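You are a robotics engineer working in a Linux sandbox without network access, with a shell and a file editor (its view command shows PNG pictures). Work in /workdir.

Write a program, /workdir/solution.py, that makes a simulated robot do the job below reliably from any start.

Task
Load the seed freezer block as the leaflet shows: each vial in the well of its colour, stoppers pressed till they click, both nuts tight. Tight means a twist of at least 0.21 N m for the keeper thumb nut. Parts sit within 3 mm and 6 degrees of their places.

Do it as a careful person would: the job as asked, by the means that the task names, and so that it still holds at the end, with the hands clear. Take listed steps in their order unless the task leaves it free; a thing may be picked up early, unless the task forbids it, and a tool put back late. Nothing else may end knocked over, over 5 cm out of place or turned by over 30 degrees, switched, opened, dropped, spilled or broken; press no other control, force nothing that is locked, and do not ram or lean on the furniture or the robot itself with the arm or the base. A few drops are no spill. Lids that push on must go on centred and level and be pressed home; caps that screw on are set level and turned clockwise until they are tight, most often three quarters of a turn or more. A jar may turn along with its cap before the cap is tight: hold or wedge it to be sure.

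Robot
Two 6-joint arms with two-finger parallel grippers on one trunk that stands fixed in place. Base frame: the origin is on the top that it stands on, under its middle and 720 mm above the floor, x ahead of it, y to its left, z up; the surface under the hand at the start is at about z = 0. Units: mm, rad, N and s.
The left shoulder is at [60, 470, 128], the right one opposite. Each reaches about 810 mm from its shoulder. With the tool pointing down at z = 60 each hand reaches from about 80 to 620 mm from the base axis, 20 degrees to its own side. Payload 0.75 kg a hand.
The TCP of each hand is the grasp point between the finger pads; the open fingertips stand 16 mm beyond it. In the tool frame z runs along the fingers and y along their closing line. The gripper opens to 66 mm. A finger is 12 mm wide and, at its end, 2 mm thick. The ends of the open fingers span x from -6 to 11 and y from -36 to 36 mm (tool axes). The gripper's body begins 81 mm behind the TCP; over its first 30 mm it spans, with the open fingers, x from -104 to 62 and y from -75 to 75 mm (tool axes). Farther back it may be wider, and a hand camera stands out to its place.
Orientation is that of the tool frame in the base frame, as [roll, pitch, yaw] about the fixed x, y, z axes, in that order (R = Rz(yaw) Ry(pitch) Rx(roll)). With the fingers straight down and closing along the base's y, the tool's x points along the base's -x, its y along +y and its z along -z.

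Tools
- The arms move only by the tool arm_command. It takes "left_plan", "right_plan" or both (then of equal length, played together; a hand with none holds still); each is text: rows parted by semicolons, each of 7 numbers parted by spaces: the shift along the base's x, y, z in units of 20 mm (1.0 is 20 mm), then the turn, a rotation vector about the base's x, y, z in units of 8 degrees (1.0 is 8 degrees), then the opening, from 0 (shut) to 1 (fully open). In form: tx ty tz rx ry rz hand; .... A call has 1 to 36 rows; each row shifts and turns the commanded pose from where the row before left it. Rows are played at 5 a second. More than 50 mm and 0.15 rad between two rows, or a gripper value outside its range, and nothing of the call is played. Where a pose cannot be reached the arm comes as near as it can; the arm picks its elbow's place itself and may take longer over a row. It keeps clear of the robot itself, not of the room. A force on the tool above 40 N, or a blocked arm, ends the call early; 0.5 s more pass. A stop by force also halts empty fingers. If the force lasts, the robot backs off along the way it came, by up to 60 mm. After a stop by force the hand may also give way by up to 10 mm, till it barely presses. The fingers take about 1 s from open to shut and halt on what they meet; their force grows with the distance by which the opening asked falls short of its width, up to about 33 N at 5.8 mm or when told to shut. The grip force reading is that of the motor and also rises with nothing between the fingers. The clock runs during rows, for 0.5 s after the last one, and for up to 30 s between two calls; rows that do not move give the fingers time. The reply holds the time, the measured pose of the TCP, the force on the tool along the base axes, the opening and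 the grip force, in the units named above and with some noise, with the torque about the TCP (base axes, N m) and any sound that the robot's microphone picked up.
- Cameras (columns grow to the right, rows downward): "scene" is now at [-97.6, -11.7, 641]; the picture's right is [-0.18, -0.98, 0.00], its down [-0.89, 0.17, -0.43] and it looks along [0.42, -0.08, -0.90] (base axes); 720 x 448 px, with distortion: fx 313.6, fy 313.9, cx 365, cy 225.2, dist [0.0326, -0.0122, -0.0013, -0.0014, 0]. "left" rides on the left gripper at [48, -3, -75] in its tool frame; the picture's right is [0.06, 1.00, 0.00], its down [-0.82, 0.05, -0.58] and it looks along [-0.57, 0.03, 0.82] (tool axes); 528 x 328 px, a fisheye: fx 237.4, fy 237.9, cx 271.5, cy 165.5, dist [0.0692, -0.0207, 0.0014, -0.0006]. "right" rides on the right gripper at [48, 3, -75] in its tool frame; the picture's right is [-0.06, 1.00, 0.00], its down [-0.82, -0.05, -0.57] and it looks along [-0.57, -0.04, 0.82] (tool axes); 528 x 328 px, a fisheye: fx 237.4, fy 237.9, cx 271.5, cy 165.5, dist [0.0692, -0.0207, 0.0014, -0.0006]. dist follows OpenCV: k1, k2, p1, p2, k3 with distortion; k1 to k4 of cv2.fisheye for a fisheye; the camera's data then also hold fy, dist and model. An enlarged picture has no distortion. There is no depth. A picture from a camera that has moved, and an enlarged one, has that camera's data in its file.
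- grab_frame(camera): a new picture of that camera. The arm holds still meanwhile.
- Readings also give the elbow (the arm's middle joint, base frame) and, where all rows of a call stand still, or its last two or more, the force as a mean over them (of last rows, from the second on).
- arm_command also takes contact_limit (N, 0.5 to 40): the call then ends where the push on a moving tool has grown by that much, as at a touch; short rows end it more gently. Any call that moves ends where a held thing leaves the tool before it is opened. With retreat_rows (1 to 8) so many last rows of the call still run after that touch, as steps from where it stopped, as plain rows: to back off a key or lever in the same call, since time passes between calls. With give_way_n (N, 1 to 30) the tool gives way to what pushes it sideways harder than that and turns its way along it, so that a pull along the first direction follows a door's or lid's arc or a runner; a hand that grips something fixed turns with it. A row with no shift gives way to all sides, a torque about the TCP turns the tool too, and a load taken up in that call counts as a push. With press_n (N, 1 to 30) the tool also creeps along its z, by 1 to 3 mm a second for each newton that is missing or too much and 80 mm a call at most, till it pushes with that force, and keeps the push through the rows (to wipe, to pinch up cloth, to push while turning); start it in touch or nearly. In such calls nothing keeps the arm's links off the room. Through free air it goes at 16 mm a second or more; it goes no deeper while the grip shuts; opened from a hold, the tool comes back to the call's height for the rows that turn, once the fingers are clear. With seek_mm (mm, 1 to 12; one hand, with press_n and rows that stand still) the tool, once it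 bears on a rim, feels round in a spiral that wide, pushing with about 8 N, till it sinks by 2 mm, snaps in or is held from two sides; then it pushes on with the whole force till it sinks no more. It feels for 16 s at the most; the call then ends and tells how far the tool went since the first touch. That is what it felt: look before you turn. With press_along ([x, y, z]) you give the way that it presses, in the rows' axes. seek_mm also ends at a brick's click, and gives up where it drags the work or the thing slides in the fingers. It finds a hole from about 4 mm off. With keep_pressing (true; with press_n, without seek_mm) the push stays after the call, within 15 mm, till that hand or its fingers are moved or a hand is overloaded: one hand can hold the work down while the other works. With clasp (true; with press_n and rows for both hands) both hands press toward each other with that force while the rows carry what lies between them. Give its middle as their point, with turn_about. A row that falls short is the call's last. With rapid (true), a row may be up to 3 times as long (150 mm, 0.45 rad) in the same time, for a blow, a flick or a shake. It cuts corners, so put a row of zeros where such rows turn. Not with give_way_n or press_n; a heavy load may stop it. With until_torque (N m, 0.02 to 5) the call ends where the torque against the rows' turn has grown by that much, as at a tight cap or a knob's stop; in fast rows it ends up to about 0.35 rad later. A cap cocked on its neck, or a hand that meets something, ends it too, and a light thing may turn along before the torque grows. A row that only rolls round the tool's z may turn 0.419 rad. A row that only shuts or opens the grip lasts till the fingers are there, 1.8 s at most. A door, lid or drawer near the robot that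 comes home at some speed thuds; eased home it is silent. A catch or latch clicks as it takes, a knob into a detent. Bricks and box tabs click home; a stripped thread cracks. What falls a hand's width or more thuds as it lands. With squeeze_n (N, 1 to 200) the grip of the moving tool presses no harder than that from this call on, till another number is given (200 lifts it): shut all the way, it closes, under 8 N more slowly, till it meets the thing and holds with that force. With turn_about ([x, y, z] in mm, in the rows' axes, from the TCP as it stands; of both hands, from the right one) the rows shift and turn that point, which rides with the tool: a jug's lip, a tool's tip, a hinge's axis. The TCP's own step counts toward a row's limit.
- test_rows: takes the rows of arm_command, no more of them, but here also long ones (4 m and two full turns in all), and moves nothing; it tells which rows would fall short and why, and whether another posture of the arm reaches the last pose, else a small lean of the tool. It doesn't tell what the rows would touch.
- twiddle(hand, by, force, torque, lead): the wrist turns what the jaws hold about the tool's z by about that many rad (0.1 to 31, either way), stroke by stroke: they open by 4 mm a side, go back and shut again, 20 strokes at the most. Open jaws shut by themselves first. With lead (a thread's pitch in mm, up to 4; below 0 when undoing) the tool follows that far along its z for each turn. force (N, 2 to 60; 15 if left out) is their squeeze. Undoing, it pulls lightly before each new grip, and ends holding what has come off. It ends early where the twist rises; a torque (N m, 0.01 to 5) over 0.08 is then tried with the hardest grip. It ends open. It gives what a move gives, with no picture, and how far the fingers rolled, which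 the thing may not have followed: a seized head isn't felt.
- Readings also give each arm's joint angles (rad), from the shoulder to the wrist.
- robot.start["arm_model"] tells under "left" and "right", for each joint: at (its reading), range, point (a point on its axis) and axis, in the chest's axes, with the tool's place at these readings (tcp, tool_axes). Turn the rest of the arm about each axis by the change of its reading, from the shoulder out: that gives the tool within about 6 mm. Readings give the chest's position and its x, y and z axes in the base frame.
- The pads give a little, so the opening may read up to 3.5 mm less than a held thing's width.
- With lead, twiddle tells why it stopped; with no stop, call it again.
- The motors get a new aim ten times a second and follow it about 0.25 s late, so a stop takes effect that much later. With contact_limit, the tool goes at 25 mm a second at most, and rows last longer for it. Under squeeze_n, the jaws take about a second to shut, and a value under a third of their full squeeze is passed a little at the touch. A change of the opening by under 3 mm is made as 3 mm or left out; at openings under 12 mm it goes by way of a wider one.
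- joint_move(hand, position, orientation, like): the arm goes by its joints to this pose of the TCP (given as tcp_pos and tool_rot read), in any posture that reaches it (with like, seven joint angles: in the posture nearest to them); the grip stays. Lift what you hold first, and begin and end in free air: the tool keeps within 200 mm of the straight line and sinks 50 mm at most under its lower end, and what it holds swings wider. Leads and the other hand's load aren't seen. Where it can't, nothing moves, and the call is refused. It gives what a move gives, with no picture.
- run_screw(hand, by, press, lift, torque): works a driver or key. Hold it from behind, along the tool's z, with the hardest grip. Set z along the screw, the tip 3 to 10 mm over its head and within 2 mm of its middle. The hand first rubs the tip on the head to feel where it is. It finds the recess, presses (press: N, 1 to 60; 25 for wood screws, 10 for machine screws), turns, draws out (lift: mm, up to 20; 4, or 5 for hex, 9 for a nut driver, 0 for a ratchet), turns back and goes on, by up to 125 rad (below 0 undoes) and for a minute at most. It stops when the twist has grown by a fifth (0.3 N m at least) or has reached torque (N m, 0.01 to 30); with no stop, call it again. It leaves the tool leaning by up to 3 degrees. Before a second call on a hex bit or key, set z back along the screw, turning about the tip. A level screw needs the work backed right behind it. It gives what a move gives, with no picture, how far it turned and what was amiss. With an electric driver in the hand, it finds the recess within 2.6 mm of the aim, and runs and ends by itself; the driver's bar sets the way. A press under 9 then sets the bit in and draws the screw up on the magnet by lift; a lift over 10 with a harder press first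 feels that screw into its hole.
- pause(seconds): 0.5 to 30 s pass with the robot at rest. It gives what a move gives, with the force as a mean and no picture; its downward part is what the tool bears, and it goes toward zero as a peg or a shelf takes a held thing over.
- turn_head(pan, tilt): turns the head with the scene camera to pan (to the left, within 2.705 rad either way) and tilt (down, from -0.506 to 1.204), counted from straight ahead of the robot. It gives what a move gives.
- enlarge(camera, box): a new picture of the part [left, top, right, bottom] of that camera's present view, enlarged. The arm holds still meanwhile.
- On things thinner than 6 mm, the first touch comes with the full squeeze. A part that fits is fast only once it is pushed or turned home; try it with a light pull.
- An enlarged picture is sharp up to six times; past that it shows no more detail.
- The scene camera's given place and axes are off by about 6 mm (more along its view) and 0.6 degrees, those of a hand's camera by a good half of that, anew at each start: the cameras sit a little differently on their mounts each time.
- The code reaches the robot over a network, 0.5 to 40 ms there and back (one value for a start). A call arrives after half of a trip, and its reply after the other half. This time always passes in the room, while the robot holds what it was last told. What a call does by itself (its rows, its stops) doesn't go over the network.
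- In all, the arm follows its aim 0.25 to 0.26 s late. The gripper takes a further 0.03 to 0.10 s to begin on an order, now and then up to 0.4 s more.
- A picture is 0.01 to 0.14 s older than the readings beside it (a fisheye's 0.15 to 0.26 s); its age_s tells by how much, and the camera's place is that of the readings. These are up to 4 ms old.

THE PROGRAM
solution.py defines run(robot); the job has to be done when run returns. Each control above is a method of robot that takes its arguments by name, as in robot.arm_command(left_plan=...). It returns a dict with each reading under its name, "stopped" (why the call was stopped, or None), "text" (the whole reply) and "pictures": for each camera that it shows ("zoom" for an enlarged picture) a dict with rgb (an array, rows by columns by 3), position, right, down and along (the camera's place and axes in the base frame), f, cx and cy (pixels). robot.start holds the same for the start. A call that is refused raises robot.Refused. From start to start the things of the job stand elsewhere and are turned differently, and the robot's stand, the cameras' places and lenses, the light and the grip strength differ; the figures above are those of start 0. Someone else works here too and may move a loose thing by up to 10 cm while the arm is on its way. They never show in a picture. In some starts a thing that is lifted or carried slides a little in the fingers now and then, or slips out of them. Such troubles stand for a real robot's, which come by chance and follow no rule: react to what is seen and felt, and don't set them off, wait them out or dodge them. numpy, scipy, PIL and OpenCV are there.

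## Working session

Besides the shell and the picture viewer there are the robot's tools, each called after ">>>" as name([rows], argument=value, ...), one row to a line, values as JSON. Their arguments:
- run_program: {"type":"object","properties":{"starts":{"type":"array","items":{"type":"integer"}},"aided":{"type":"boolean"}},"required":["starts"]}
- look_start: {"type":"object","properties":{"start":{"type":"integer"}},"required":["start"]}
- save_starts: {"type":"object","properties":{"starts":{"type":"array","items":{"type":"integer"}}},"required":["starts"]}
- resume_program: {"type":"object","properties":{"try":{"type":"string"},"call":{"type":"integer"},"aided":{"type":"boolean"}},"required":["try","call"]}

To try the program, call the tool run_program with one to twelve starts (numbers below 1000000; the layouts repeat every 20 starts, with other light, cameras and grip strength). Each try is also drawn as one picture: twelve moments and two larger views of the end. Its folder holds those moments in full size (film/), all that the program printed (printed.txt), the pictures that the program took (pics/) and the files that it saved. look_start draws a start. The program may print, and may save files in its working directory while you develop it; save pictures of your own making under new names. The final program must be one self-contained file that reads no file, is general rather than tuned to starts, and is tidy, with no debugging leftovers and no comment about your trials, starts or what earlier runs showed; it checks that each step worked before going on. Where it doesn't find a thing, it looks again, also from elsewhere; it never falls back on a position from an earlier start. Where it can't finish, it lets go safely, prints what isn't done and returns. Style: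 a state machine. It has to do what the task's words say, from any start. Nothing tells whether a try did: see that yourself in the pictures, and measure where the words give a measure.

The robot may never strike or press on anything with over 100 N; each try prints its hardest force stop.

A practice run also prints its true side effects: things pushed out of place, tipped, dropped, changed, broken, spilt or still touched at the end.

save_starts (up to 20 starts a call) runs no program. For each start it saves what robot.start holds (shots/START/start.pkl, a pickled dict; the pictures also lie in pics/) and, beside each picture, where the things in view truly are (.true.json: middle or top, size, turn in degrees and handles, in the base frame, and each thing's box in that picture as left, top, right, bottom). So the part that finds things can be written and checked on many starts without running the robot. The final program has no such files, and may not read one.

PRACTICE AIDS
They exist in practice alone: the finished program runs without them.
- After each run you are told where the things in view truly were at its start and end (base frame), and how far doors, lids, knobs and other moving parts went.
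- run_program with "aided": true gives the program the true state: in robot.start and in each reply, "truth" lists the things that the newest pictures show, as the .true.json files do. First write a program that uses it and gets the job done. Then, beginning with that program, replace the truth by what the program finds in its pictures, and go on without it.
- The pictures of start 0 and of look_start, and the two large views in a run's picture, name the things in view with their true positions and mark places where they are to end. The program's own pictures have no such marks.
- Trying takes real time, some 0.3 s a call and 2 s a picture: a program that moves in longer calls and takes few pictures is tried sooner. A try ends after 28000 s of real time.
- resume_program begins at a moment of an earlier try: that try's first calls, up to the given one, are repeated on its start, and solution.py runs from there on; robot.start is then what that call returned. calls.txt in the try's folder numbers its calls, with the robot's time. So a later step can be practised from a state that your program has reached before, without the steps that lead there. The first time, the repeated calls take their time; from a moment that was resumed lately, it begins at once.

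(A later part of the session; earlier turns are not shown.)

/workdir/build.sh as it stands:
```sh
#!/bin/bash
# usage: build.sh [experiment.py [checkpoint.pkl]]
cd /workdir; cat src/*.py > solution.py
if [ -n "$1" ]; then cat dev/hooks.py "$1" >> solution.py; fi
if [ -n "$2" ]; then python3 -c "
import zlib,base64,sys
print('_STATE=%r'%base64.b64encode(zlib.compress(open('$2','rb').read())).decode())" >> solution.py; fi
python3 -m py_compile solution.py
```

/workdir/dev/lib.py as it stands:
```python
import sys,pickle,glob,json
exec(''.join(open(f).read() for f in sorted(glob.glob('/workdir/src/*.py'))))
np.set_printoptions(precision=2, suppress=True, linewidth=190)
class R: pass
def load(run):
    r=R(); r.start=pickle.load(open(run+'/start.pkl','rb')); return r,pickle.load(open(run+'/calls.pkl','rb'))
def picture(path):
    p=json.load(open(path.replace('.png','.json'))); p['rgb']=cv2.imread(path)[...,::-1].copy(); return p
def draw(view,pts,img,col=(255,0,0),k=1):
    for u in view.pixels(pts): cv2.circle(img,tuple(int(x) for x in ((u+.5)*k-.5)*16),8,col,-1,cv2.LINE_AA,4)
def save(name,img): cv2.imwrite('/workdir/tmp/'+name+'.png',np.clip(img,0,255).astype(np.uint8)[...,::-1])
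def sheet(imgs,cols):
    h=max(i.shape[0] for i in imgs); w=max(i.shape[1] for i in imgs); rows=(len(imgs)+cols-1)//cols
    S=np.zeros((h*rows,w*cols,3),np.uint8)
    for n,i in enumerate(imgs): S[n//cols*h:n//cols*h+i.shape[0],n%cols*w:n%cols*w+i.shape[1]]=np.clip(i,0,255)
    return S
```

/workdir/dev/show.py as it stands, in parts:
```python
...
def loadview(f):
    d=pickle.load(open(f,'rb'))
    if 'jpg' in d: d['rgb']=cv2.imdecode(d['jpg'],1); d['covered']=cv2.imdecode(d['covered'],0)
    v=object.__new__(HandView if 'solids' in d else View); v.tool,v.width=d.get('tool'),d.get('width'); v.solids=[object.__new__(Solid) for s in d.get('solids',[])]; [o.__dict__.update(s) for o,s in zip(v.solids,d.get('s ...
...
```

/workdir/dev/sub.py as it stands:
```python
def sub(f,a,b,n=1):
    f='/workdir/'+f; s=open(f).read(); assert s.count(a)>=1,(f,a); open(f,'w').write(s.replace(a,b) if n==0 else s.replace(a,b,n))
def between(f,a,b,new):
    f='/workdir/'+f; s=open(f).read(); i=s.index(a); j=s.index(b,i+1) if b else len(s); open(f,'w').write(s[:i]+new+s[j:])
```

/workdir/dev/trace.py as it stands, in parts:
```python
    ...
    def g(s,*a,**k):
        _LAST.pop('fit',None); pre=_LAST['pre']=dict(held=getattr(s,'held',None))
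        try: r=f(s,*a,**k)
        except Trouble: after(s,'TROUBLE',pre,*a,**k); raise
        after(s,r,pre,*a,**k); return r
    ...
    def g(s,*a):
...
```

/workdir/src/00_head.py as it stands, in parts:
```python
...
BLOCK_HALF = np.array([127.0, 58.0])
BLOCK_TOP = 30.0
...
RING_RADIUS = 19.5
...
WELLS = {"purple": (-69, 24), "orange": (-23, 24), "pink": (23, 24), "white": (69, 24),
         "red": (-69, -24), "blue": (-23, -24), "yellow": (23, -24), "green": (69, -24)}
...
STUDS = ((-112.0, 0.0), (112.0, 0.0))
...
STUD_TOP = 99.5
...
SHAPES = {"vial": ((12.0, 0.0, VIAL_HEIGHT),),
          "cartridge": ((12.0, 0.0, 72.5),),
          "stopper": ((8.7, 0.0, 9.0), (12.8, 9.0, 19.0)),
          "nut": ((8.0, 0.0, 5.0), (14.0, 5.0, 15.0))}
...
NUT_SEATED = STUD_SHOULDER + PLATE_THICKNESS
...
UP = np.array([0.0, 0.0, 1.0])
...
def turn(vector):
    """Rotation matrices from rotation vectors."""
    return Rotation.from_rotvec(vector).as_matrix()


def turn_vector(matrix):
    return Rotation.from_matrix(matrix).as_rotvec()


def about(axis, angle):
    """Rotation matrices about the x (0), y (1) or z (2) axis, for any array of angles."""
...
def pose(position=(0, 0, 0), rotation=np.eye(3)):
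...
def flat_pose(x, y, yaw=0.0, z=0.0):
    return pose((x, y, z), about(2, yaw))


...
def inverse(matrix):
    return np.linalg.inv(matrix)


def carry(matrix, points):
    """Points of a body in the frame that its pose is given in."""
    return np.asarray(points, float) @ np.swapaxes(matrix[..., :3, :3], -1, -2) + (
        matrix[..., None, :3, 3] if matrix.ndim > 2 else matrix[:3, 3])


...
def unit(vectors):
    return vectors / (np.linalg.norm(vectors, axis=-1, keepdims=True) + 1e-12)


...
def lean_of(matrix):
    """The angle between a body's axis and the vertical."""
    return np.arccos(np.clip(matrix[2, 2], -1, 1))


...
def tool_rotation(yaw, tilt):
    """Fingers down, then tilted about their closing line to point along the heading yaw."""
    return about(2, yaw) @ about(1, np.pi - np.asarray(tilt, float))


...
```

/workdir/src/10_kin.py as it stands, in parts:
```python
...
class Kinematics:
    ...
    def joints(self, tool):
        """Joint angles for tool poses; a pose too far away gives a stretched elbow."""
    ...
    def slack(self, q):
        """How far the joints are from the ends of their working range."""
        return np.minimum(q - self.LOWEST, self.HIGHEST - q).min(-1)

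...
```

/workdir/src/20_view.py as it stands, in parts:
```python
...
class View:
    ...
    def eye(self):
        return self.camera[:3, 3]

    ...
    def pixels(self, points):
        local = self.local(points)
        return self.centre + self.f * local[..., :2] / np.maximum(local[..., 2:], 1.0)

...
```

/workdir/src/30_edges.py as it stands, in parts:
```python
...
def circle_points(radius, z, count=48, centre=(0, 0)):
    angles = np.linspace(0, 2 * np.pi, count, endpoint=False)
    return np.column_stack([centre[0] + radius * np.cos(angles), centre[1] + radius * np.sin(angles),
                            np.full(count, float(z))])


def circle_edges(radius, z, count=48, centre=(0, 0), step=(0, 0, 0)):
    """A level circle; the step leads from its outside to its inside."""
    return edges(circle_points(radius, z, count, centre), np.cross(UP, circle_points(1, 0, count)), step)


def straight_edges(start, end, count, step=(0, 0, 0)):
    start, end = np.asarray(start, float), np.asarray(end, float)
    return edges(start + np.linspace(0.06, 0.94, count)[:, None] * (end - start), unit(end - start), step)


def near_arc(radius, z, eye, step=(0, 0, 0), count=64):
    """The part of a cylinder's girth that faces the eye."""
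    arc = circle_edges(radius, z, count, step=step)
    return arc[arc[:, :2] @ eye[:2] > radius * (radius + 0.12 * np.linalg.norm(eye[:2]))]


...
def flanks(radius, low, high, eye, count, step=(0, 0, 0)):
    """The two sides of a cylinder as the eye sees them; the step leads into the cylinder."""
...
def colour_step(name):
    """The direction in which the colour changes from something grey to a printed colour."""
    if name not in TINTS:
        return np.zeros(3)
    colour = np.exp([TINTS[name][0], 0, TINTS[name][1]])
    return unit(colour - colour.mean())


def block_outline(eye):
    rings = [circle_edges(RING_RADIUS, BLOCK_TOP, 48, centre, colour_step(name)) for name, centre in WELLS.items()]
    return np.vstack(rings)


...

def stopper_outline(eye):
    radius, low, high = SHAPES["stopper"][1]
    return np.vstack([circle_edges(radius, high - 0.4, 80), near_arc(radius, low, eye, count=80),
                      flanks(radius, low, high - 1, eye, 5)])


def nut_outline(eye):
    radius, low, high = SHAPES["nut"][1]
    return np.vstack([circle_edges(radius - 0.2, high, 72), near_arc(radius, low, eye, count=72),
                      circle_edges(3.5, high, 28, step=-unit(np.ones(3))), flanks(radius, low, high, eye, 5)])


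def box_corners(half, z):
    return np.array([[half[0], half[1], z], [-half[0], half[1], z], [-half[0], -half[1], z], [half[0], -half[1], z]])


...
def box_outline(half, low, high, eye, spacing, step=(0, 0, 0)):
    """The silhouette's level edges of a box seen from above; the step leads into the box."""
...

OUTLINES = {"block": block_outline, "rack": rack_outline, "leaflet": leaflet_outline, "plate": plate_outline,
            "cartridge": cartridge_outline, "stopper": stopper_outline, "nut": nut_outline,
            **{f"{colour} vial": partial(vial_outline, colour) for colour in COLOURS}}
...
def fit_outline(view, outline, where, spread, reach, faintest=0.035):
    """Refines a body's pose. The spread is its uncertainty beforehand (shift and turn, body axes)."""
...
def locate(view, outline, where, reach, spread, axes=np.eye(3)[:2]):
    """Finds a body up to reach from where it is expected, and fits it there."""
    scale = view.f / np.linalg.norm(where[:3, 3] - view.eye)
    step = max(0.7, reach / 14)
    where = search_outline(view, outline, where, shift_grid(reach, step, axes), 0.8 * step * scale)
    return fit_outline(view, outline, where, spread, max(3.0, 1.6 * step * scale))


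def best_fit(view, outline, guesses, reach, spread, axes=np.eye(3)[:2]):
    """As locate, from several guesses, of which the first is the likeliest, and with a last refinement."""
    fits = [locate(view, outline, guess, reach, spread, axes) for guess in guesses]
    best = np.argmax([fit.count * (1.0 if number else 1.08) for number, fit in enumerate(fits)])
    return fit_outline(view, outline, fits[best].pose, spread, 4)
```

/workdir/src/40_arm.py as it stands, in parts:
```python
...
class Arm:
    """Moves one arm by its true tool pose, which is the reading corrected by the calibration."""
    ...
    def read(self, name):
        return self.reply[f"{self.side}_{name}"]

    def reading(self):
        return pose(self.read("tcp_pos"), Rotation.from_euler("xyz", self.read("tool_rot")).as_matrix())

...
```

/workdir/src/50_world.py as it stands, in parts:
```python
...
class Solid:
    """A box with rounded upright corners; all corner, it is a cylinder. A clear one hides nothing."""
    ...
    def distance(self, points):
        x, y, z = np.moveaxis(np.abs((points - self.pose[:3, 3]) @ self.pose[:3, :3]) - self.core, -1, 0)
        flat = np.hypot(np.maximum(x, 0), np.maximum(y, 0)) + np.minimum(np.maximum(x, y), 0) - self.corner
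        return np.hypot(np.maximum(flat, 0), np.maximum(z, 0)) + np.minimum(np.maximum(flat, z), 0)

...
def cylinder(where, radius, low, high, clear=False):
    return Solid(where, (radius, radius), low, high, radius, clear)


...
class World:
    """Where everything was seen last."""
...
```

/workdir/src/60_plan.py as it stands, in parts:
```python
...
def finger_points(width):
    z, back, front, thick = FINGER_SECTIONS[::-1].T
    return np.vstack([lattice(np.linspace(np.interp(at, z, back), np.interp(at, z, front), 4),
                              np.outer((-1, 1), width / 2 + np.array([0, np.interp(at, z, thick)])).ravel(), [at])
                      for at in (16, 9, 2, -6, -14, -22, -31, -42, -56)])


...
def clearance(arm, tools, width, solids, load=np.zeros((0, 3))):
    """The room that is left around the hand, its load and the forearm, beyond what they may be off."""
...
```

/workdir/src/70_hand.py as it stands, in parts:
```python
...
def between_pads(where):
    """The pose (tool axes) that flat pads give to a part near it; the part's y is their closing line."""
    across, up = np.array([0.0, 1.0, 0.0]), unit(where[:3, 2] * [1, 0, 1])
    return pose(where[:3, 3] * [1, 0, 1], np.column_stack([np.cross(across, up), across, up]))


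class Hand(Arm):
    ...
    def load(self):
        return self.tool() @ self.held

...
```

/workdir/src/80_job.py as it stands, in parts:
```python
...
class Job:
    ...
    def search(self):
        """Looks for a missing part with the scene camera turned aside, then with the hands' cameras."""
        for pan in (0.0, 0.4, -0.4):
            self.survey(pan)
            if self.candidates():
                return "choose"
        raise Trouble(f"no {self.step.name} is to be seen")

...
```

View /workdir/tmp/a.png

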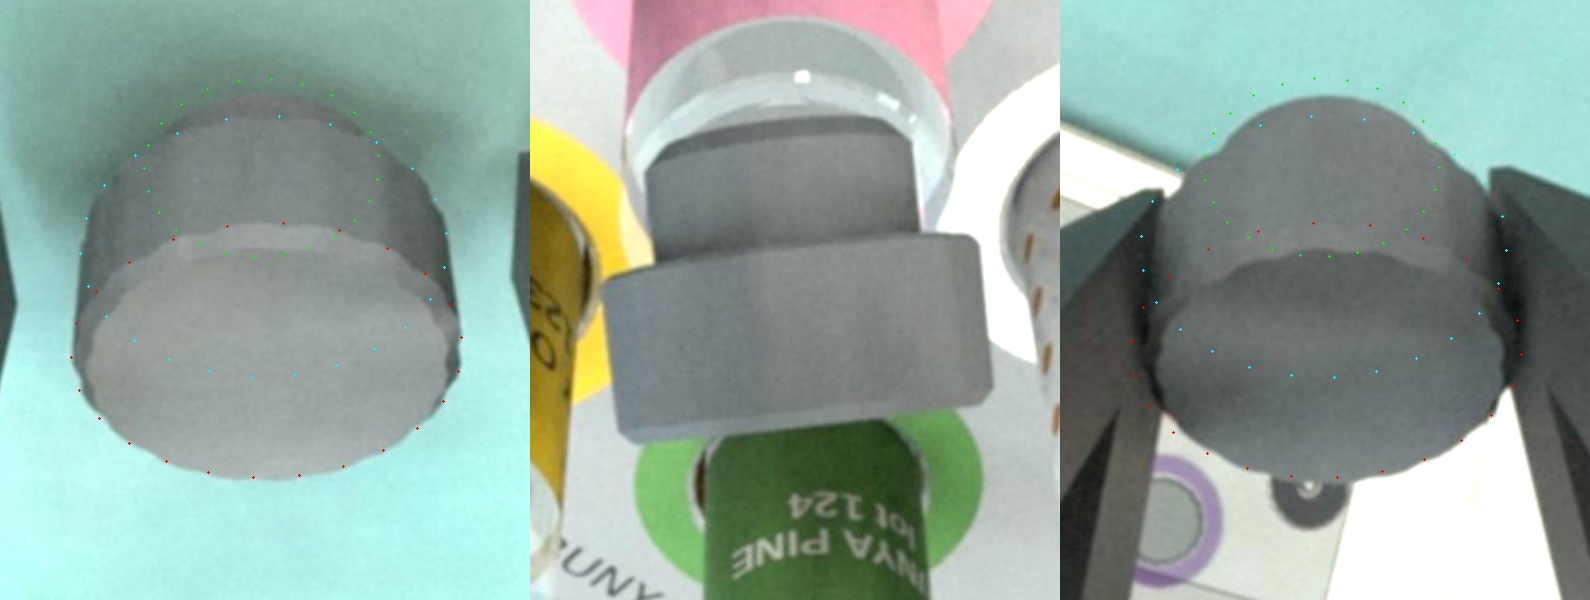

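```bash
cd /workdir && cat > dev/t12.py <<'E'
exec(open('/workdir/dev/show.py').read().split("if __name__")[0])
ims=[]
def crop(f,W,c,rad,marks,gain=420):
    v,d=loadview(f); W=d['fit']@W
    ctr=v.pixels(carry(W,c)); r=v.f/np.linalg.norm(v.eye-carry(W,c))*rad; k=400/(2*r)
    M=np.array([[k,0,k*(r-ctr[0])],[0,k,k*(r-ctr[1])]]); im=cv2.warpAffine(np.clip(gain*(d['rgb']/255.)**.8,0,255).astype(np.uint8),M,(400,400),flags=cv2.INTER_CUBIC)
    for P,col in marks:
        for u in v.pixels(carry(W,P))@M[:,:2].T+M[:,2]: cv2.circle(im,tuple(int(x) for x in u),1,col,-1)
    ims.append(im); print(f,v.f,carry(inverse(W),v.eye))
R='/workdir/runs/027_start5/'
F=sorted(glob.glob(R+'v_05*_find.pkl')); L=sorted(glob.glob(R+'v_05*_load.pkl'))
nut=[(circle_points(14,5,24),(0,255,255)),(circle_points(13.8,15,24),(255,0,0)),(circle_points(3.5,15,12),(0,255,0)),(circle_points(8,0,12),(0,255,0))]
crop(F[-2],pose(),(0,0,9),19,nut,600); crop(F[-1],pose(),(0,0,9),19,nut,600); crop(L[-1],pose(),(0,0,9),19,nut,600)
st=[(circle_points(3,99.5,12),(255,0,0)),(circle_points(3,89.5,12),(0,255,0)),(circle_points(6,84.5,12),(0,255,255))]
crop(R+'v_0514_block.pkl',flat_pose(-112,0),(0,0,92),14,st,300)
B=sorted(glob.glob('/workdir/runs/027_start0/v_00*_block.pkl'))
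bx=[(np.vstack([straight_edges(a,b,120)[:,:3] for z in (0,30) for a,b in zip(box_corners(BLOCK_HALF,z),np.roll(box_corners(BLOCK_HALF,z),1,0))]),(255,0,0))]
for f in (B[3],B[10]):
    v,d=loadview(f); e=carry(inverse(d['fit']),v.eye); sx=np.sign(e[0])
    crop(f,flat_pose(112*sx,0),(0,0,90),18,st,300); crop(f,pose(),(120*sx,50*np.sign(e[1]),20),30,bx,300)
save('a',sheet(ims,4))
E
python3 dev/t12.py
```

```text
/workdir/runs/027_start5/v_0505_find.pkl 701.5 [-56.21  12.81 120.76]
/workdir/runs/027_start5/v_0507_find.pkl 769.1 [-55.14  11.74  88.67]
/workdir/runs/027_start5/v_0554_load.pkl 628.5 [-56.57  -3.58  89.74]
/workdir/runs/027_start5/v_0514_block.pkl 327.0 [-34.27 -44.98 202.31]
/workdir/runs/027_start0/v_0021_block.pkl 294.2 [-11.28  -1.33 227.33]
/workdir/runs/027_start0/v_0021_block.pkl 294.2 [100.72  -1.33 227.33]
/workdir/runs/027_start0/v_0037_block.pkl 181.9 [ 90.65 -10.87 243.5 ]
/workdir/runs/027_start0/v_0037_block.pkl 181.9 [-21.35 -10.87 243.5 ]
```

View /workdir/tmp/a.png

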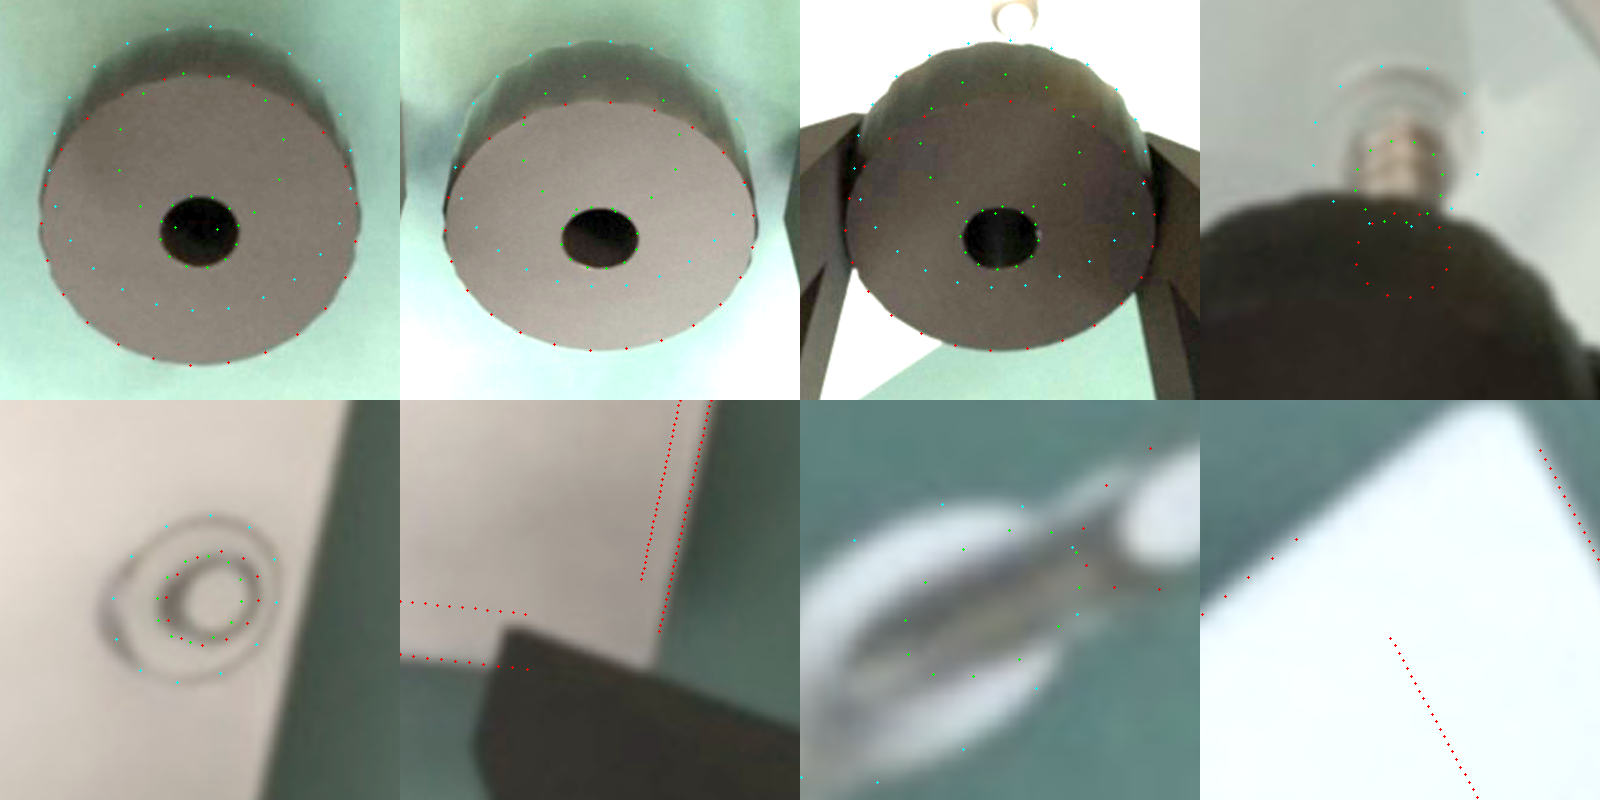

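```bash
cd /workdir && python3 - <<'E'
exec(open('/workdir/dev/sub.py').read())
f='src/30_edges.py'
between(f,'def stopper_outline','def nut_outline','''def stopper_outline(eye):
    (plug, _, _), (radius, low, high) = SHAPES["stopper"]
    bevel, tip = circle_edges(radius, high - 1, 64), near_arc(plug, 2, eye)
    bevel = bevel[(unit(eye - bevel[:, :3]) * (bevel[:, :3] * [1, 1, 0] / radius + UP)).sum(1) > 0.12]
    past_cap = tip[:, :3] + (low - 2) / (eye[2] - 2) * (eye - tip[:, :3])
    return np.vstack([circle_edges(radius - 1, high, 64), bevel, near_arc(radius, low, eye, count=96),
                      tip[np.linalg.norm(past_cap[:, :2], axis=1) > radius + 0.5], flanks(radius, low, high - 1, eye, 5)])


''')
sub('src/00_head.py','"stopper": ((8.7, 0.0, 9.0), (12.8, 9.0, 19.0))','"stopper": ((8.8, 0.0, 8.9), (12.7, 8.9, 19.0))')
sub(f,'''def block_outline(eye):
    rings = [circle_edges(RING_RADIUS, BLOCK_TOP, 48, centre, colour_step(name)) for name, centre in WELLS.items()]
    return np.vstack(rings)
''','''def rings_outline(eye):
    return np.vstack([circle_edges(RING_RADIUS, BLOCK_TOP, 48, centre, colour_step(name)) for name, centre in WELLS.items()])


def block_outline(eye):
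    parts = [rings_outline(eye), box_outline(BLOCK_HALF, 0, BLOCK_TOP, eye, 4.0)]
    for stud in STUDS:
        centre = np.r_[stud, 0]
        thread = np.vstack([circle_edges(2.4, STUD_TOP, 12), flanks(3, NUT_SEATED + 1, STUD_TOP - 1, eye - centre, 6)])
        parts.append(thread + np.r_[centre, np.zeros(6)])
    return np.vstack(parts)
''')
sub(f,'OUTLINES = {"block": block_outline,','OUTLINES = {"rings": rings_outline, "block": block_outline,')
between(f,'def best_fit(',None,'''def best_fit(view, outline, where, reach, spread, axes=np.eye(3)[:2], variants=(pose(),)):
    """Fits a body where it is expected, unless a search around there, or around variants of that pose, does better."""
    fits = [fit_outline(view, outline, where, spread, 6)]
    fits += [locate(view, outline, where @ variant, reach, spread, axes) for variant in variants]
    best = np.argmax([fit.count * (1.0 if number else 1.08) for number, fit in enumerate(fits)])
    return fit_outline(view, outline, fits[best].pose, spread, 4)


''')
E
cat > dev/t13.py <<'E'
exec(open('/workdir/dev/show.py').read().split("if __name__")[0])
for run in sys.argv[1:]:
  H=None
  for f in sorted(glob.glob(run+'/v_*_find.pkl')+glob.glob(run+'/v_*_load.pkl')):
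    v,d=loadview(f); n=int(f.split('_')[-2])
    if d['kind']!='stopper': continue
    o=OUTLINES['stopper']; T=d['tool']
    if 'load' in f:
        W=T@between_pads(H if H is not None else inverse(T)@d['where']); sp=[3,.8,3,.015,.05,.001]; pivot=pose(14*UP)
        fit=best_fit(v,o,W,5,sp,T[:3,[0,2]].T,pivot@pose(rotation=about(1,(0,-.06,.06)))@inverse(pivot)); H=inverse(T)@fit.pose
        print(n,'L',carry(H,14*UP)[[0,2]],'%.1f'%np.degrees(lean_of(fit.pose)),'%.2f'%fit.share,end=' | ')
    else:
        H=None; sp=[5,5,1.5,.005,.005,.001]; fit=best_fit(v,o,d['where'],6,sp); print(n,'F','z%.1f'%fit.pose[2,3],carry(inverse(T)@fit.pose,14*UP)[[0,2]] if fit.pose[2,3]<30 else '','%.2f'%fit.share,end=' | ' if fit.pose[2,3]<30 else '\n')
E
python3 dev/t13.py runs/027_start{0,5} | cut -c1-260
```

```text
284 F z-0.5 [ 1.8  39.27] 0.94 | 289 F z-0.0 [2.35 6.01] 0.98 | 292 L [1.54 7.89] 0.7 0.79 | 294 L [1.75 7.58] 0.3 0.84 | 297 L [1.98 7.36] 1.7 0.90 | 314 F z64.7  0.87
319 F z0.0 [ 6.83 41.68] 0.07 | 337 F z0.3 [ 8.3  39.74] 0.95 | 340 F z0.6 [3.86 5.21] 0.93 | 343 L [3.33 5.47] 0.5 0.82 | 345 L [3.18 5.72] 0.9 0.80 | 348 L [2.73 6.27] 0.2 0.84 | 361 F z64.8  0.95
366 F z2.3 [13.93 39.04] 0.88 | 370 F z2.2 [2.09 6.89] 0.91 | 373 L [2.83 7.  ] 1.7 0.83 | 376 L [2.96 6.76] 2.5 0.77 | 379 L [2.82 6.95] 2.6 0.83 | 395 F z64.6  0.54
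400 F z0.5 [ 1.81 41.32] 0.93 | 404 F z0.3 [3.17 6.76] 0.97 | 407 L [2.64 7.31] 0.6 0.85 | 409 L [2.84 7.02] 2.1 0.84 | 412 L [2.81 6.88] 1.4 0.86 | 422 F z65.1  0.86
427 F z0.0 [-0.32 40.26] 0.96 | 432 F z0.1 [3.73 7.29] 0.96 | 435 L [3.41 8.07] 0.5 0.85 | 437 L [3.2  8.46] 1.7 0.84 | 440 L [ 2.02 10.19] 0.7 0.80 | 451 F z64.8  0.87
456 F z1.1 [ 4.62 81.43] 0.91 | 463 F z1.0 [ 3.31 46.03] 0.95 | 482 F z0.4 [ 2.46 80.54] 0.98 | 489 F z1.2 [ 2.73 50.9 ] 0.97 | 508 F z0.3 [ 3.96 76.18] 0.99 | 515 F z1.2 [ 3.03 50.98] 0.98 | 534 F z-0.0 [ 2.13 79.26] 0.99 | 541 F z1.2 [ 2.69 49.36] 0.97 | 560
306 F z-0.5 [ 9.8 39.1] 0.90 | 309 F z-0.5 [2.6  6.04] 0.95 | 312 L [1.86 6.4 ] 0.4 0.81 | 314 L [1.85 6.34] 1.1 0.79 | 317 L [2.22 5.85] 1.0 0.88 | 330 F z65.5  0.94
335 F z-0.2 [ 6.91 42.69] 0.95 | 337 F z-0.2 [3.02 8.18] 0.96 | 340 L [2.53 8.02] 0.9 0.81 | 342 L [2.54 8.03] 0.8 0.85 | 345 L [2.75 7.75] 0.1 0.93 | 356 F z65.6  0.92
361 F z-0.1 [13.63 40.75] 0.94 | 365 F z-0.1 [2.1 6.1] 0.91 | 368 L [2.15 5.49] 1.8 0.81 | 370 L [2.1  5.57] 1.5 0.79 | 373 L [2.06 5.72] 1.4 0.80 | 386 F z65.2  0.96
391 F z-0.1 [ 4.01 43.03] 0.94 | 395 F z0.2 [3.52 6.53] 0.97 | 398 L [2.84 7.77] 0.5 0.77 | 400 L [3.25 7.18] 2.3 0.78 | 403 L [3.59 6.65] 0.9 0.89 | 413 F z64.8  0.98
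418 F z-1.4 [ 2.32 43.7 ] 0.94 | 421 F z-0.7 [2.37 5.4 ] 0.97 | 424 L [2.15 5.62] 1.3 0.79 | 426 L [2.14 5.57] 1.6 0.88 | 429 L [2.08 5.78] 1.9 0.93 | 443 F z65.1  0.97
448 F z1.0 [20.57 36.81] 0.93 | 452 F z0.8 [2.26 6.42] 0.88 | 455 L [3.25 6.34] 1.0 0.82 | 457 L [3.3  6.31] 1.8 0.80 | 460 L [3.2  6.43] 1.5 0.89 | 473 F z64.8  0.85
```

```bash
cd /workdir && cat > dev/e12.py <<'E'
def run(robot):
    a=Arm(robot,'right'); out=[]; rnd=np.random.default_rng(1); T0=a.reading(); first=True
    def rows(Ts):
        R=[]; last=T0
        for T in Ts:
            R.append(' '.join('%.4f'%v for v in np.r_[(T[:3,3]-last[:3,3])/20,np.degrees(turn_vector(T[:3,:3]@last[:3,:3].T))/8,0.55])); last=T
        return '; '.join(R)
    while len(out)<420:
        if len(out)<280:
            r=rnd.uniform(100,230); h=rnd.uniform(-.5,1.7); P=a.kin.shoulder*[1,1,0]+[r*np.cos(h),r*np.sin(h),0]
        else:
            r=rnd.uniform(70,200); h=rnd.uniform(-1.8,.7); P=np.array([r*np.cos(h),r*np.sin(h),0])
        R=tool_rotation(rnd.uniform(-np.pi,np.pi),rnd.choice([0,0,.15,-.15,.3,-.3,.5,-.5]))
        Ts=pose(P+np.outer(np.arange(200,0,-10),UP),R); q=a.kin.joints(Ts)
        if a.kin.slack(q).min()<0: continue
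        mid=pose(T0[:3,3]*.5+Ts[0][:3,3]*.5+[60,0,30],turn(.5*turn_vector(R@T0[:3,:3].T))@T0[:3,:3])
        try: rep=robot.test_rows(right_plan=rows([mid,*Ts]))
        except robot.Refused as e: print(e); return
        out.append((Ts,{k:v for k,v in rep.items() if k!='pictures'}))
    _pickle.dump(out,open('tests.pkl','wb')); _pickle.dump(robot.start,open('start.pkl','wb'))
E
./build.sh dev/e12.py
```

```text
(no output)
```

>>> run_program(starts=[0], aided=true)

```text
start 0: the program ran to its end; ended at 13 s after 420 calls; force stops 0; side effects: none; picture: runs/028_start0/film.png
truly, at the start (base frame, mm): seed freezer block middle [317.0, -83.0, 50.0], turned 109.0 degrees; seed vial middle [486.0, -145.0, 31.0], turned -50.0 degrees; seed vial middle [318.0, 388.0, 31.0], turned -95.0 degrees; seed vial middle [548.0, 189.0, 31.0], turned -68.0 degrees; seed vial middle [198.0, 148.0, 31.0], turned -114.0 degrees; seed vial middle [420.0, 309.0, 31.0], turned 73.0 degrees; seed vial middle [459.0, -5.0, 31.0], turned -104.0 degrees; seed vial middle [137.0, 196.0, 31.0], turned 137.0 degrees; silica gel cartridge middle [472.0, 137.0, 36.0], turned 101.0 degrees; keeper plate middle [573.0, -390.0, 12.0], turned -150.0 degrees; stopper middle [207.0, -434.0, 10.0], turned 174.0 degrees; stopper middle [540.0, -147.0, 10.0], turned -80.0 degrees; stopper middle [251.0, -261.0, 10.0], turned 67.0 degrees; stopper middle [260.0, -351.0, 10.0], turned -11.0 degrees; stopper middle [389.0, -361.0, 10.0], turned -118.0 degrees; stopper middle [382.0, -272.0, 10.0], turned 165.0 degrees
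truly, at the end (base frame, mm): seed freezer block middle [317.0, -83.0, 50.0], turned 109.0 degrees; seed vial middle [486.0, -145.0, 31.0], turned -50.0 degrees; seed vial middle [318.0, 388.0, 31.0], turned -95.0 degrees; seed vial middle [548.0, 189.0, 31.0], turned -68.0 degrees; seed vial middle [198.0, 148.0, 31.0], turned -114.0 degrees; seed vial middle [420.0, 309.0, 31.0], turned 73.0 degrees; seed vial middle [459.0, -5.0, 31.0], turned -104.0 degrees; seed vial middle [137.0, 196.0, 31.0], turned 137.0 degrees; silica gel cartridge middle [472.0, 137.0, 36.0], turned 101.0 degrees; keeper plate middle [573.0, -390.0, 12.0], turned -150.0 degrees; stopper middle [207.0, -434.0, 10.0], turned 174.0 degrees; stopper middle [540.0, -147.0, 10.0], turned -80.0 degrees; stopper middle [251.0, -261.0, 10.0], turned 67.0 degrees; stopper middle [260.0, -351.0, 10.0], turned -11.0 degrees; stopper middle [389.0, -361.0, 10.0], turned -118.0 degrees; stopper middle [382.0, -272.0, 10.0], turned 165.0 degrees
```

```bash
cd /workdir && python3 - <<'E'
import pickle,re,collections
o=pickle.load(open('/workdir/runs/028_start0/tests.pkl','rb'))
print(o[0][1].keys())
c=collections.Counter(re.sub(r'-?[\d.]+','N',r['text'])[:150] for T,r in o)
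for k,v in c.most_common(8): print(v,k)
print([r['text'] for T,r in o if 'body' in r['text']][0][:900])
E
```

```text
dict_keys(['stopped', 'text', 'right hand would fall short', 'truth'])
201 every row is in reach
54 right hand would fall short: row N, N, N, N, N, N, N, N, N (row N: the arm would meet the robot's body; short by N mm and N rad; no clear posture reac
46 right hand would fall short: row N, N, N, N, N, N, N, N, N, N, N, N, N, N, N, N, N, N, N, N (row N: joint N at its end (N is at the shoulder); short b
23 right hand would fall short: row N, N, N, N, N, N, N, N (row N: the arm would meet the robot's body; short by N mm and N rad; no clear posture reaches
14 right hand would fall short: row N, N, N (row N: the arm would meet the robot's body; short by N mm and N rad; no clear posture reaches the last pose 
12 right hand would fall short: row N (row N: the arm would meet the robot's body; short by N mm and N rad; no clear posture reaches the last pose from h
12 right hand would fall short: row N, N (row N: the arm would meet the robot's body; short by N mm and N rad; no clear posture reaches the last pose fro
12 right hand would fall short: row N, N, N, N, N, N, N (row N: the arm would meet the robot's body; short by N mm and N rad; no clear posture reaches th
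right hand would fall short: row 14, 15, 16, 17, 18, 19, 20, 21 (row 14: the arm would meet the robot's body; short by 11.0 mm and 0.0 rad; no clear posture reaches the last pose from here)
```

```bash
cd /workdir && cat > dev/t14.py <<'E'
exec(open('/workdir/dev/lib.py').read())
import re
from scipy.optimize import least_squares
o=pickle.load(open('/workdir/runs/028_start0/tests.pkl','rb')); r=R(); r.start=pickle.load(open('/workdir/runs/028_start0/start.pkl','rb')); a=Arm(r,'right')
bad=[];ok=[];pole=[]
for i,(Ts,rep) in enumerate(o):
    t=rep['text']
    if 'every row' in t: (ok if i<280 else pole).append(Ts[-1]); continue
    m=re.search(r'\(row (\d+): ([^;]*);',t); k=int(m.group(1))-2
    if 'body' in m.group(2) and i<280 and k>0: bad.append((Ts[k-1],Ts[k]))
    elif i>=280: print('pole',m.group(2),k,Ts[0][:2,3])
print(len(bad),len(ok),len(pole),np.sort([np.linalg.norm(T[:2,3]) for T in pole])[:5])
B=np.array([(x+y)/2 for x,y in bad]); S=a.kin.shoulder*[1,1,0]
for T in B[np.argsort(B[:,2,3])][::6]:
    print('z %.0f'%T[2,3],'r',[int(np.linalg.norm((carry(T,(0,0,-d))-S)[:2])) for d in (0,50,100,150,200)],'q',a.kin.joints(T))
pickle.dump((B,np.array(ok),S),open('/workdir/tmp/self.pkl','wb'))
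E
python3 dev/t14.py | cut -c1-150 | tail -36
```

```text
pole the arm would meet the robot's body 17 [ 52.18 -81.9 ]
pole the arm would meet the robot's body 13 [76.6  12.12]
pole the arm would meet the robot's body 18 [104.95  28.24]
pole joint 6 at its end (1 is at the shoulder) 0 [ -28.89 -171.87]
pole the arm would meet the robot's body 1 [-12.66 -92.58]
pole joint 6 at its end (1 is at the shoulder) 0 [119.53 -62.05]
pole the arm would meet the robot's body 15 [ 55.53 -49.83]
pole the arm would meet the robot's body 0 [ 25.45 -82.87]
pole joint 6 at its end (1 is at the shoulder) 0 [135.09 -45.34]
pole the arm would meet the robot's body 17 [ 54.16 -81.88]
145 119 82 [ 87.16  93.06  95.94  99.72 100.88]
z 15 r [169, 172, 177, 185, 196] q [-0.28  0.07  2.45  0.53  0.96 -2.48]
z 15 r [143, 143, 143, 143, 143] q [ 1.02 -0.23  2.58 -0.    0.79  2.79]
z 25 r [194, 183, 175, 170, 168] q [ 0.18 -0.07  2.53  0.72  0.82  1.04]
z 35 r [188, 180, 174, 168, 163] q [ 0.77 -0.19  2.5  -0.41  0.79  1.59]
z 35 r [179, 168, 157, 147, 138] q [-0.21 -0.3   2.57  0.37  0.72  1.92]
z 45 r [168, 156, 145, 134, 124] q [ 0.47 -0.4   2.59  0.33  0.79  2.05]
z 55 r [178, 166, 157, 151, 149] q [ 0.94 -0.27  2.54 -0.62  0.97 -1.2 ]
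z 65 r [135, 128, 121, 114, 107] q [ 0.34 -0.58  2.57 -0.06  1.01 -2.73]
z 65 r [146, 146, 146, 146, 146] q [ 1.37 -0.38  2.47 -0.    1.06  2.34]
z 75 r [141, 141, 141, 141, 141] q [ 1.15 -0.43  2.46 -0.    1.12  2.04]
z 85 r [141, 151, 165, 180, 197] q [ 1.59 -0.16  2.33 -0.33  1.37  2.55]
z 85 r [128, 148, 169, 191, 213] q [ 0.55 -0.11  2.29  0.17  1.43  0.3 ]
z 85 r [127, 134, 140, 147, 153] q [-0.01 -0.39  2.41 -0.07  1.27  2.71]
z 85 r [140, 145, 149, 154, 160] q [ 0.62 -0.37  2.39  0.11  1.23 -2.39]
z 95 r [120, 120, 121, 122, 123] q [ 1.88 -0.55  2.45 -0.15  1.28  1.82]
z 95 r [134, 144, 157, 172, 189] q [-0.37 -0.22  2.34  0.33  1.42 -2.53]
z 95 r [107, 107, 107, 107, 107] q [ 0.83 -0.63  2.47 -0.    1.3   2.39]
z 95 r [141, 141, 141, 141, 141] q [ 0.69 -0.47  2.4  -0.    1.21  1.31]
z 95 r [145, 145, 145, 145, 145] q [-0.32 -0.46  2.39  0.    1.2  -1.26]
z 95 r [128, 140, 154, 167, 181] q [ 0.4  -0.29  2.33 -0.11  1.38  2.79]
z 95 r [118, 112, 107, 101, 96] q [ 0.89 -0.69  2.5   0.12  1.23  2.26]
z 95 r [113, 113, 113, 113, 113] q [ 0.37 -0.61  2.46 -0.    1.28  2.65]
z 95 r [106, 106, 106, 106, 106] q [ 0.01 -0.64  2.48  0.    1.31 -0.35]
z 105 r [104, 107, 110, 113, 117] q [-0.34 -0.6   2.43  0.13  1.39  0.96]
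z 125 r [108, 103, 104, 110, 121] q [ 0.72 -0.58  2.43 -0.42  1.56  2.18]
```

```bash
cd /workdir && cat > dev/t15.py <<'E'
exec(open('/workdir/dev/lib.py').read())
from scipy.optimize import least_squares
B,OK,S=pickle.load(open('/workdir/tmp/self.pkl','rb'))
def gap(p,T):
    base=Solid(pose(S+[p[0],0,0]),(p[1],p[2]),-50,p[3],min(abs(p[4]),p[1],p[2]))
    out=[]
    for x,y,z,r in p[5:].reshape(-1,4):
        out.append(base.distance(carry(T,np.array([[x,y,z],[x,-y,z]]))).min(1)-r)
    return np.min(out,0)
rnd=np.random.default_rng(0); res=[]
for k in range(30):
    p0=np.r_[0,100,100,80,50, 0,20,0,30, 0,40,-70,50, -30,0,-100,50]+rnd.normal(0,15,17)
    f=least_squares(lambda p:np.r_[gap(p,B),np.minimum(gap(p,OK),0),.01*(p-p0)],p0,loss='soft_l1',f_scale=3,max_nfev=80); res.append((f.cost,f.x))
res.sort(key=lambda r:r[0])
for c,p in res[:4]: print('%.0f'%c,p.round(),np.percentile(gap(p,B),[0,5,50,95,100]).round(),gap(p,OK).min().round())
E
python3 dev/t15.py
```

```text
888 [ -24.  125.   94.   72.   86.    3.   27.   -8.   31.   -2.   37.  -48.   41.  -10.   -3. -140.   96.] [-10.  -7.  -0.  10.  27.] -3.0
907 [-22. 121.  94.  76.  83.   3.  27. -11.  31.  24.  55. -54.  19. -12.  47. -54.  30.] [-10.  -7.  -0.  12.  27.] -1.0
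918 [-35. 135.  93.  75.  85. -24.   0.   5.  15.   4.  29.  -9.  30.  -0. -37. -59.  46.] [-11.  -8.   0.   9.  27.] -7.0
924 [ -15.  116.   94.   75.   86.    3.   27.  -10.   31.   -2.   39.  -56.   41.    5.   -0. -121.   72.] [-10.  -8.  -0.  10.  27.] -5.0
```

```bash
cd /workdir && cat > dev/t15.py <<'E'
exec(open('/workdir/dev/lib.py').read())
import re
B,OK,S=pickle.load(open('/workdir/tmp/self.pkl','rb'))
for wd in (36,):
  for Rr,H in ((120,95),(125,97),(128,100),(132,104)):
    c=cylinder(pose(S),Rr,-50,H); g=lambda T:c.distance(carry(T,finger_points(wd))).min(1)
    print(Rr,H,'boundary',np.percentile(g(B),[0,50,90,97,100]).round(),'ok',np.percentile(g(OK),[0,5,20]).round())
o=pickle.load(open('/workdir/runs/028_start0/tests.pkl','rb')); P=[];K=[]
r=R(); r.start=pickle.load(open('/workdir/runs/028_start0/start.pkl','rb')); a=Arm(r,'right'); w=World([a])
for Ts,rep in o[280:]:
    m=re.search(r'\(row (\d+): ([^;]*);',rep['text'])
    if m and 'body' in m.group(2) and int(m.group(1))>2: P.append(Ts[int(m.group(1))-2])
    elif not m: K.append(Ts[-1])
print('pole',clearance(a,np.array(P),36,w.robot_solids).round(),np.sort(clearance(a,np.array(K),36,w.robot_solids))[:20].round())
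c=cylinder(pose(S),128,-50,100); g=c.distance(carry(B,finger_points(36))).min(1); print(g[g>0].round(),clearance(a,B[g>0],36,w.robot_solids).round())
E
python3 dev/t15.py
```

```text
120 95 boundary [-25.  -6.   6.  12.  25.] ok [-1. 12. 26.]
125 97 boundary [-28. -10.   2.   9.  20.] ok [-6.  7. 21.]
128 100 boundary [-31. -13.  -1.   6.  17.] ok [-9.  4. 18.]
132 104 boundary [-35. -17.  -5.   2.  13.] ok [-13.   0.  14.]
pole [-23. -30. -13. -30. -23. -22. -18. -19. -37. -32. -29. -26. -23. -21. -34. -32. -31. -20. -21. -19. -20. -26. -22. -31. -19.] [-39. -39. -38. -32. -32. -31. -29. -27. -26. -25. -25. -22. -20. -19. -19. -18. -18. -16. -16. -15.]
[ 7.  4.  2.  7.  7.  3.  2.  1. 17.  5. 11.  1.  2.] [ 15.  28.  16.  -0.   3.   7. -20. -38.  31.   7. -19.  31.  29.]
```

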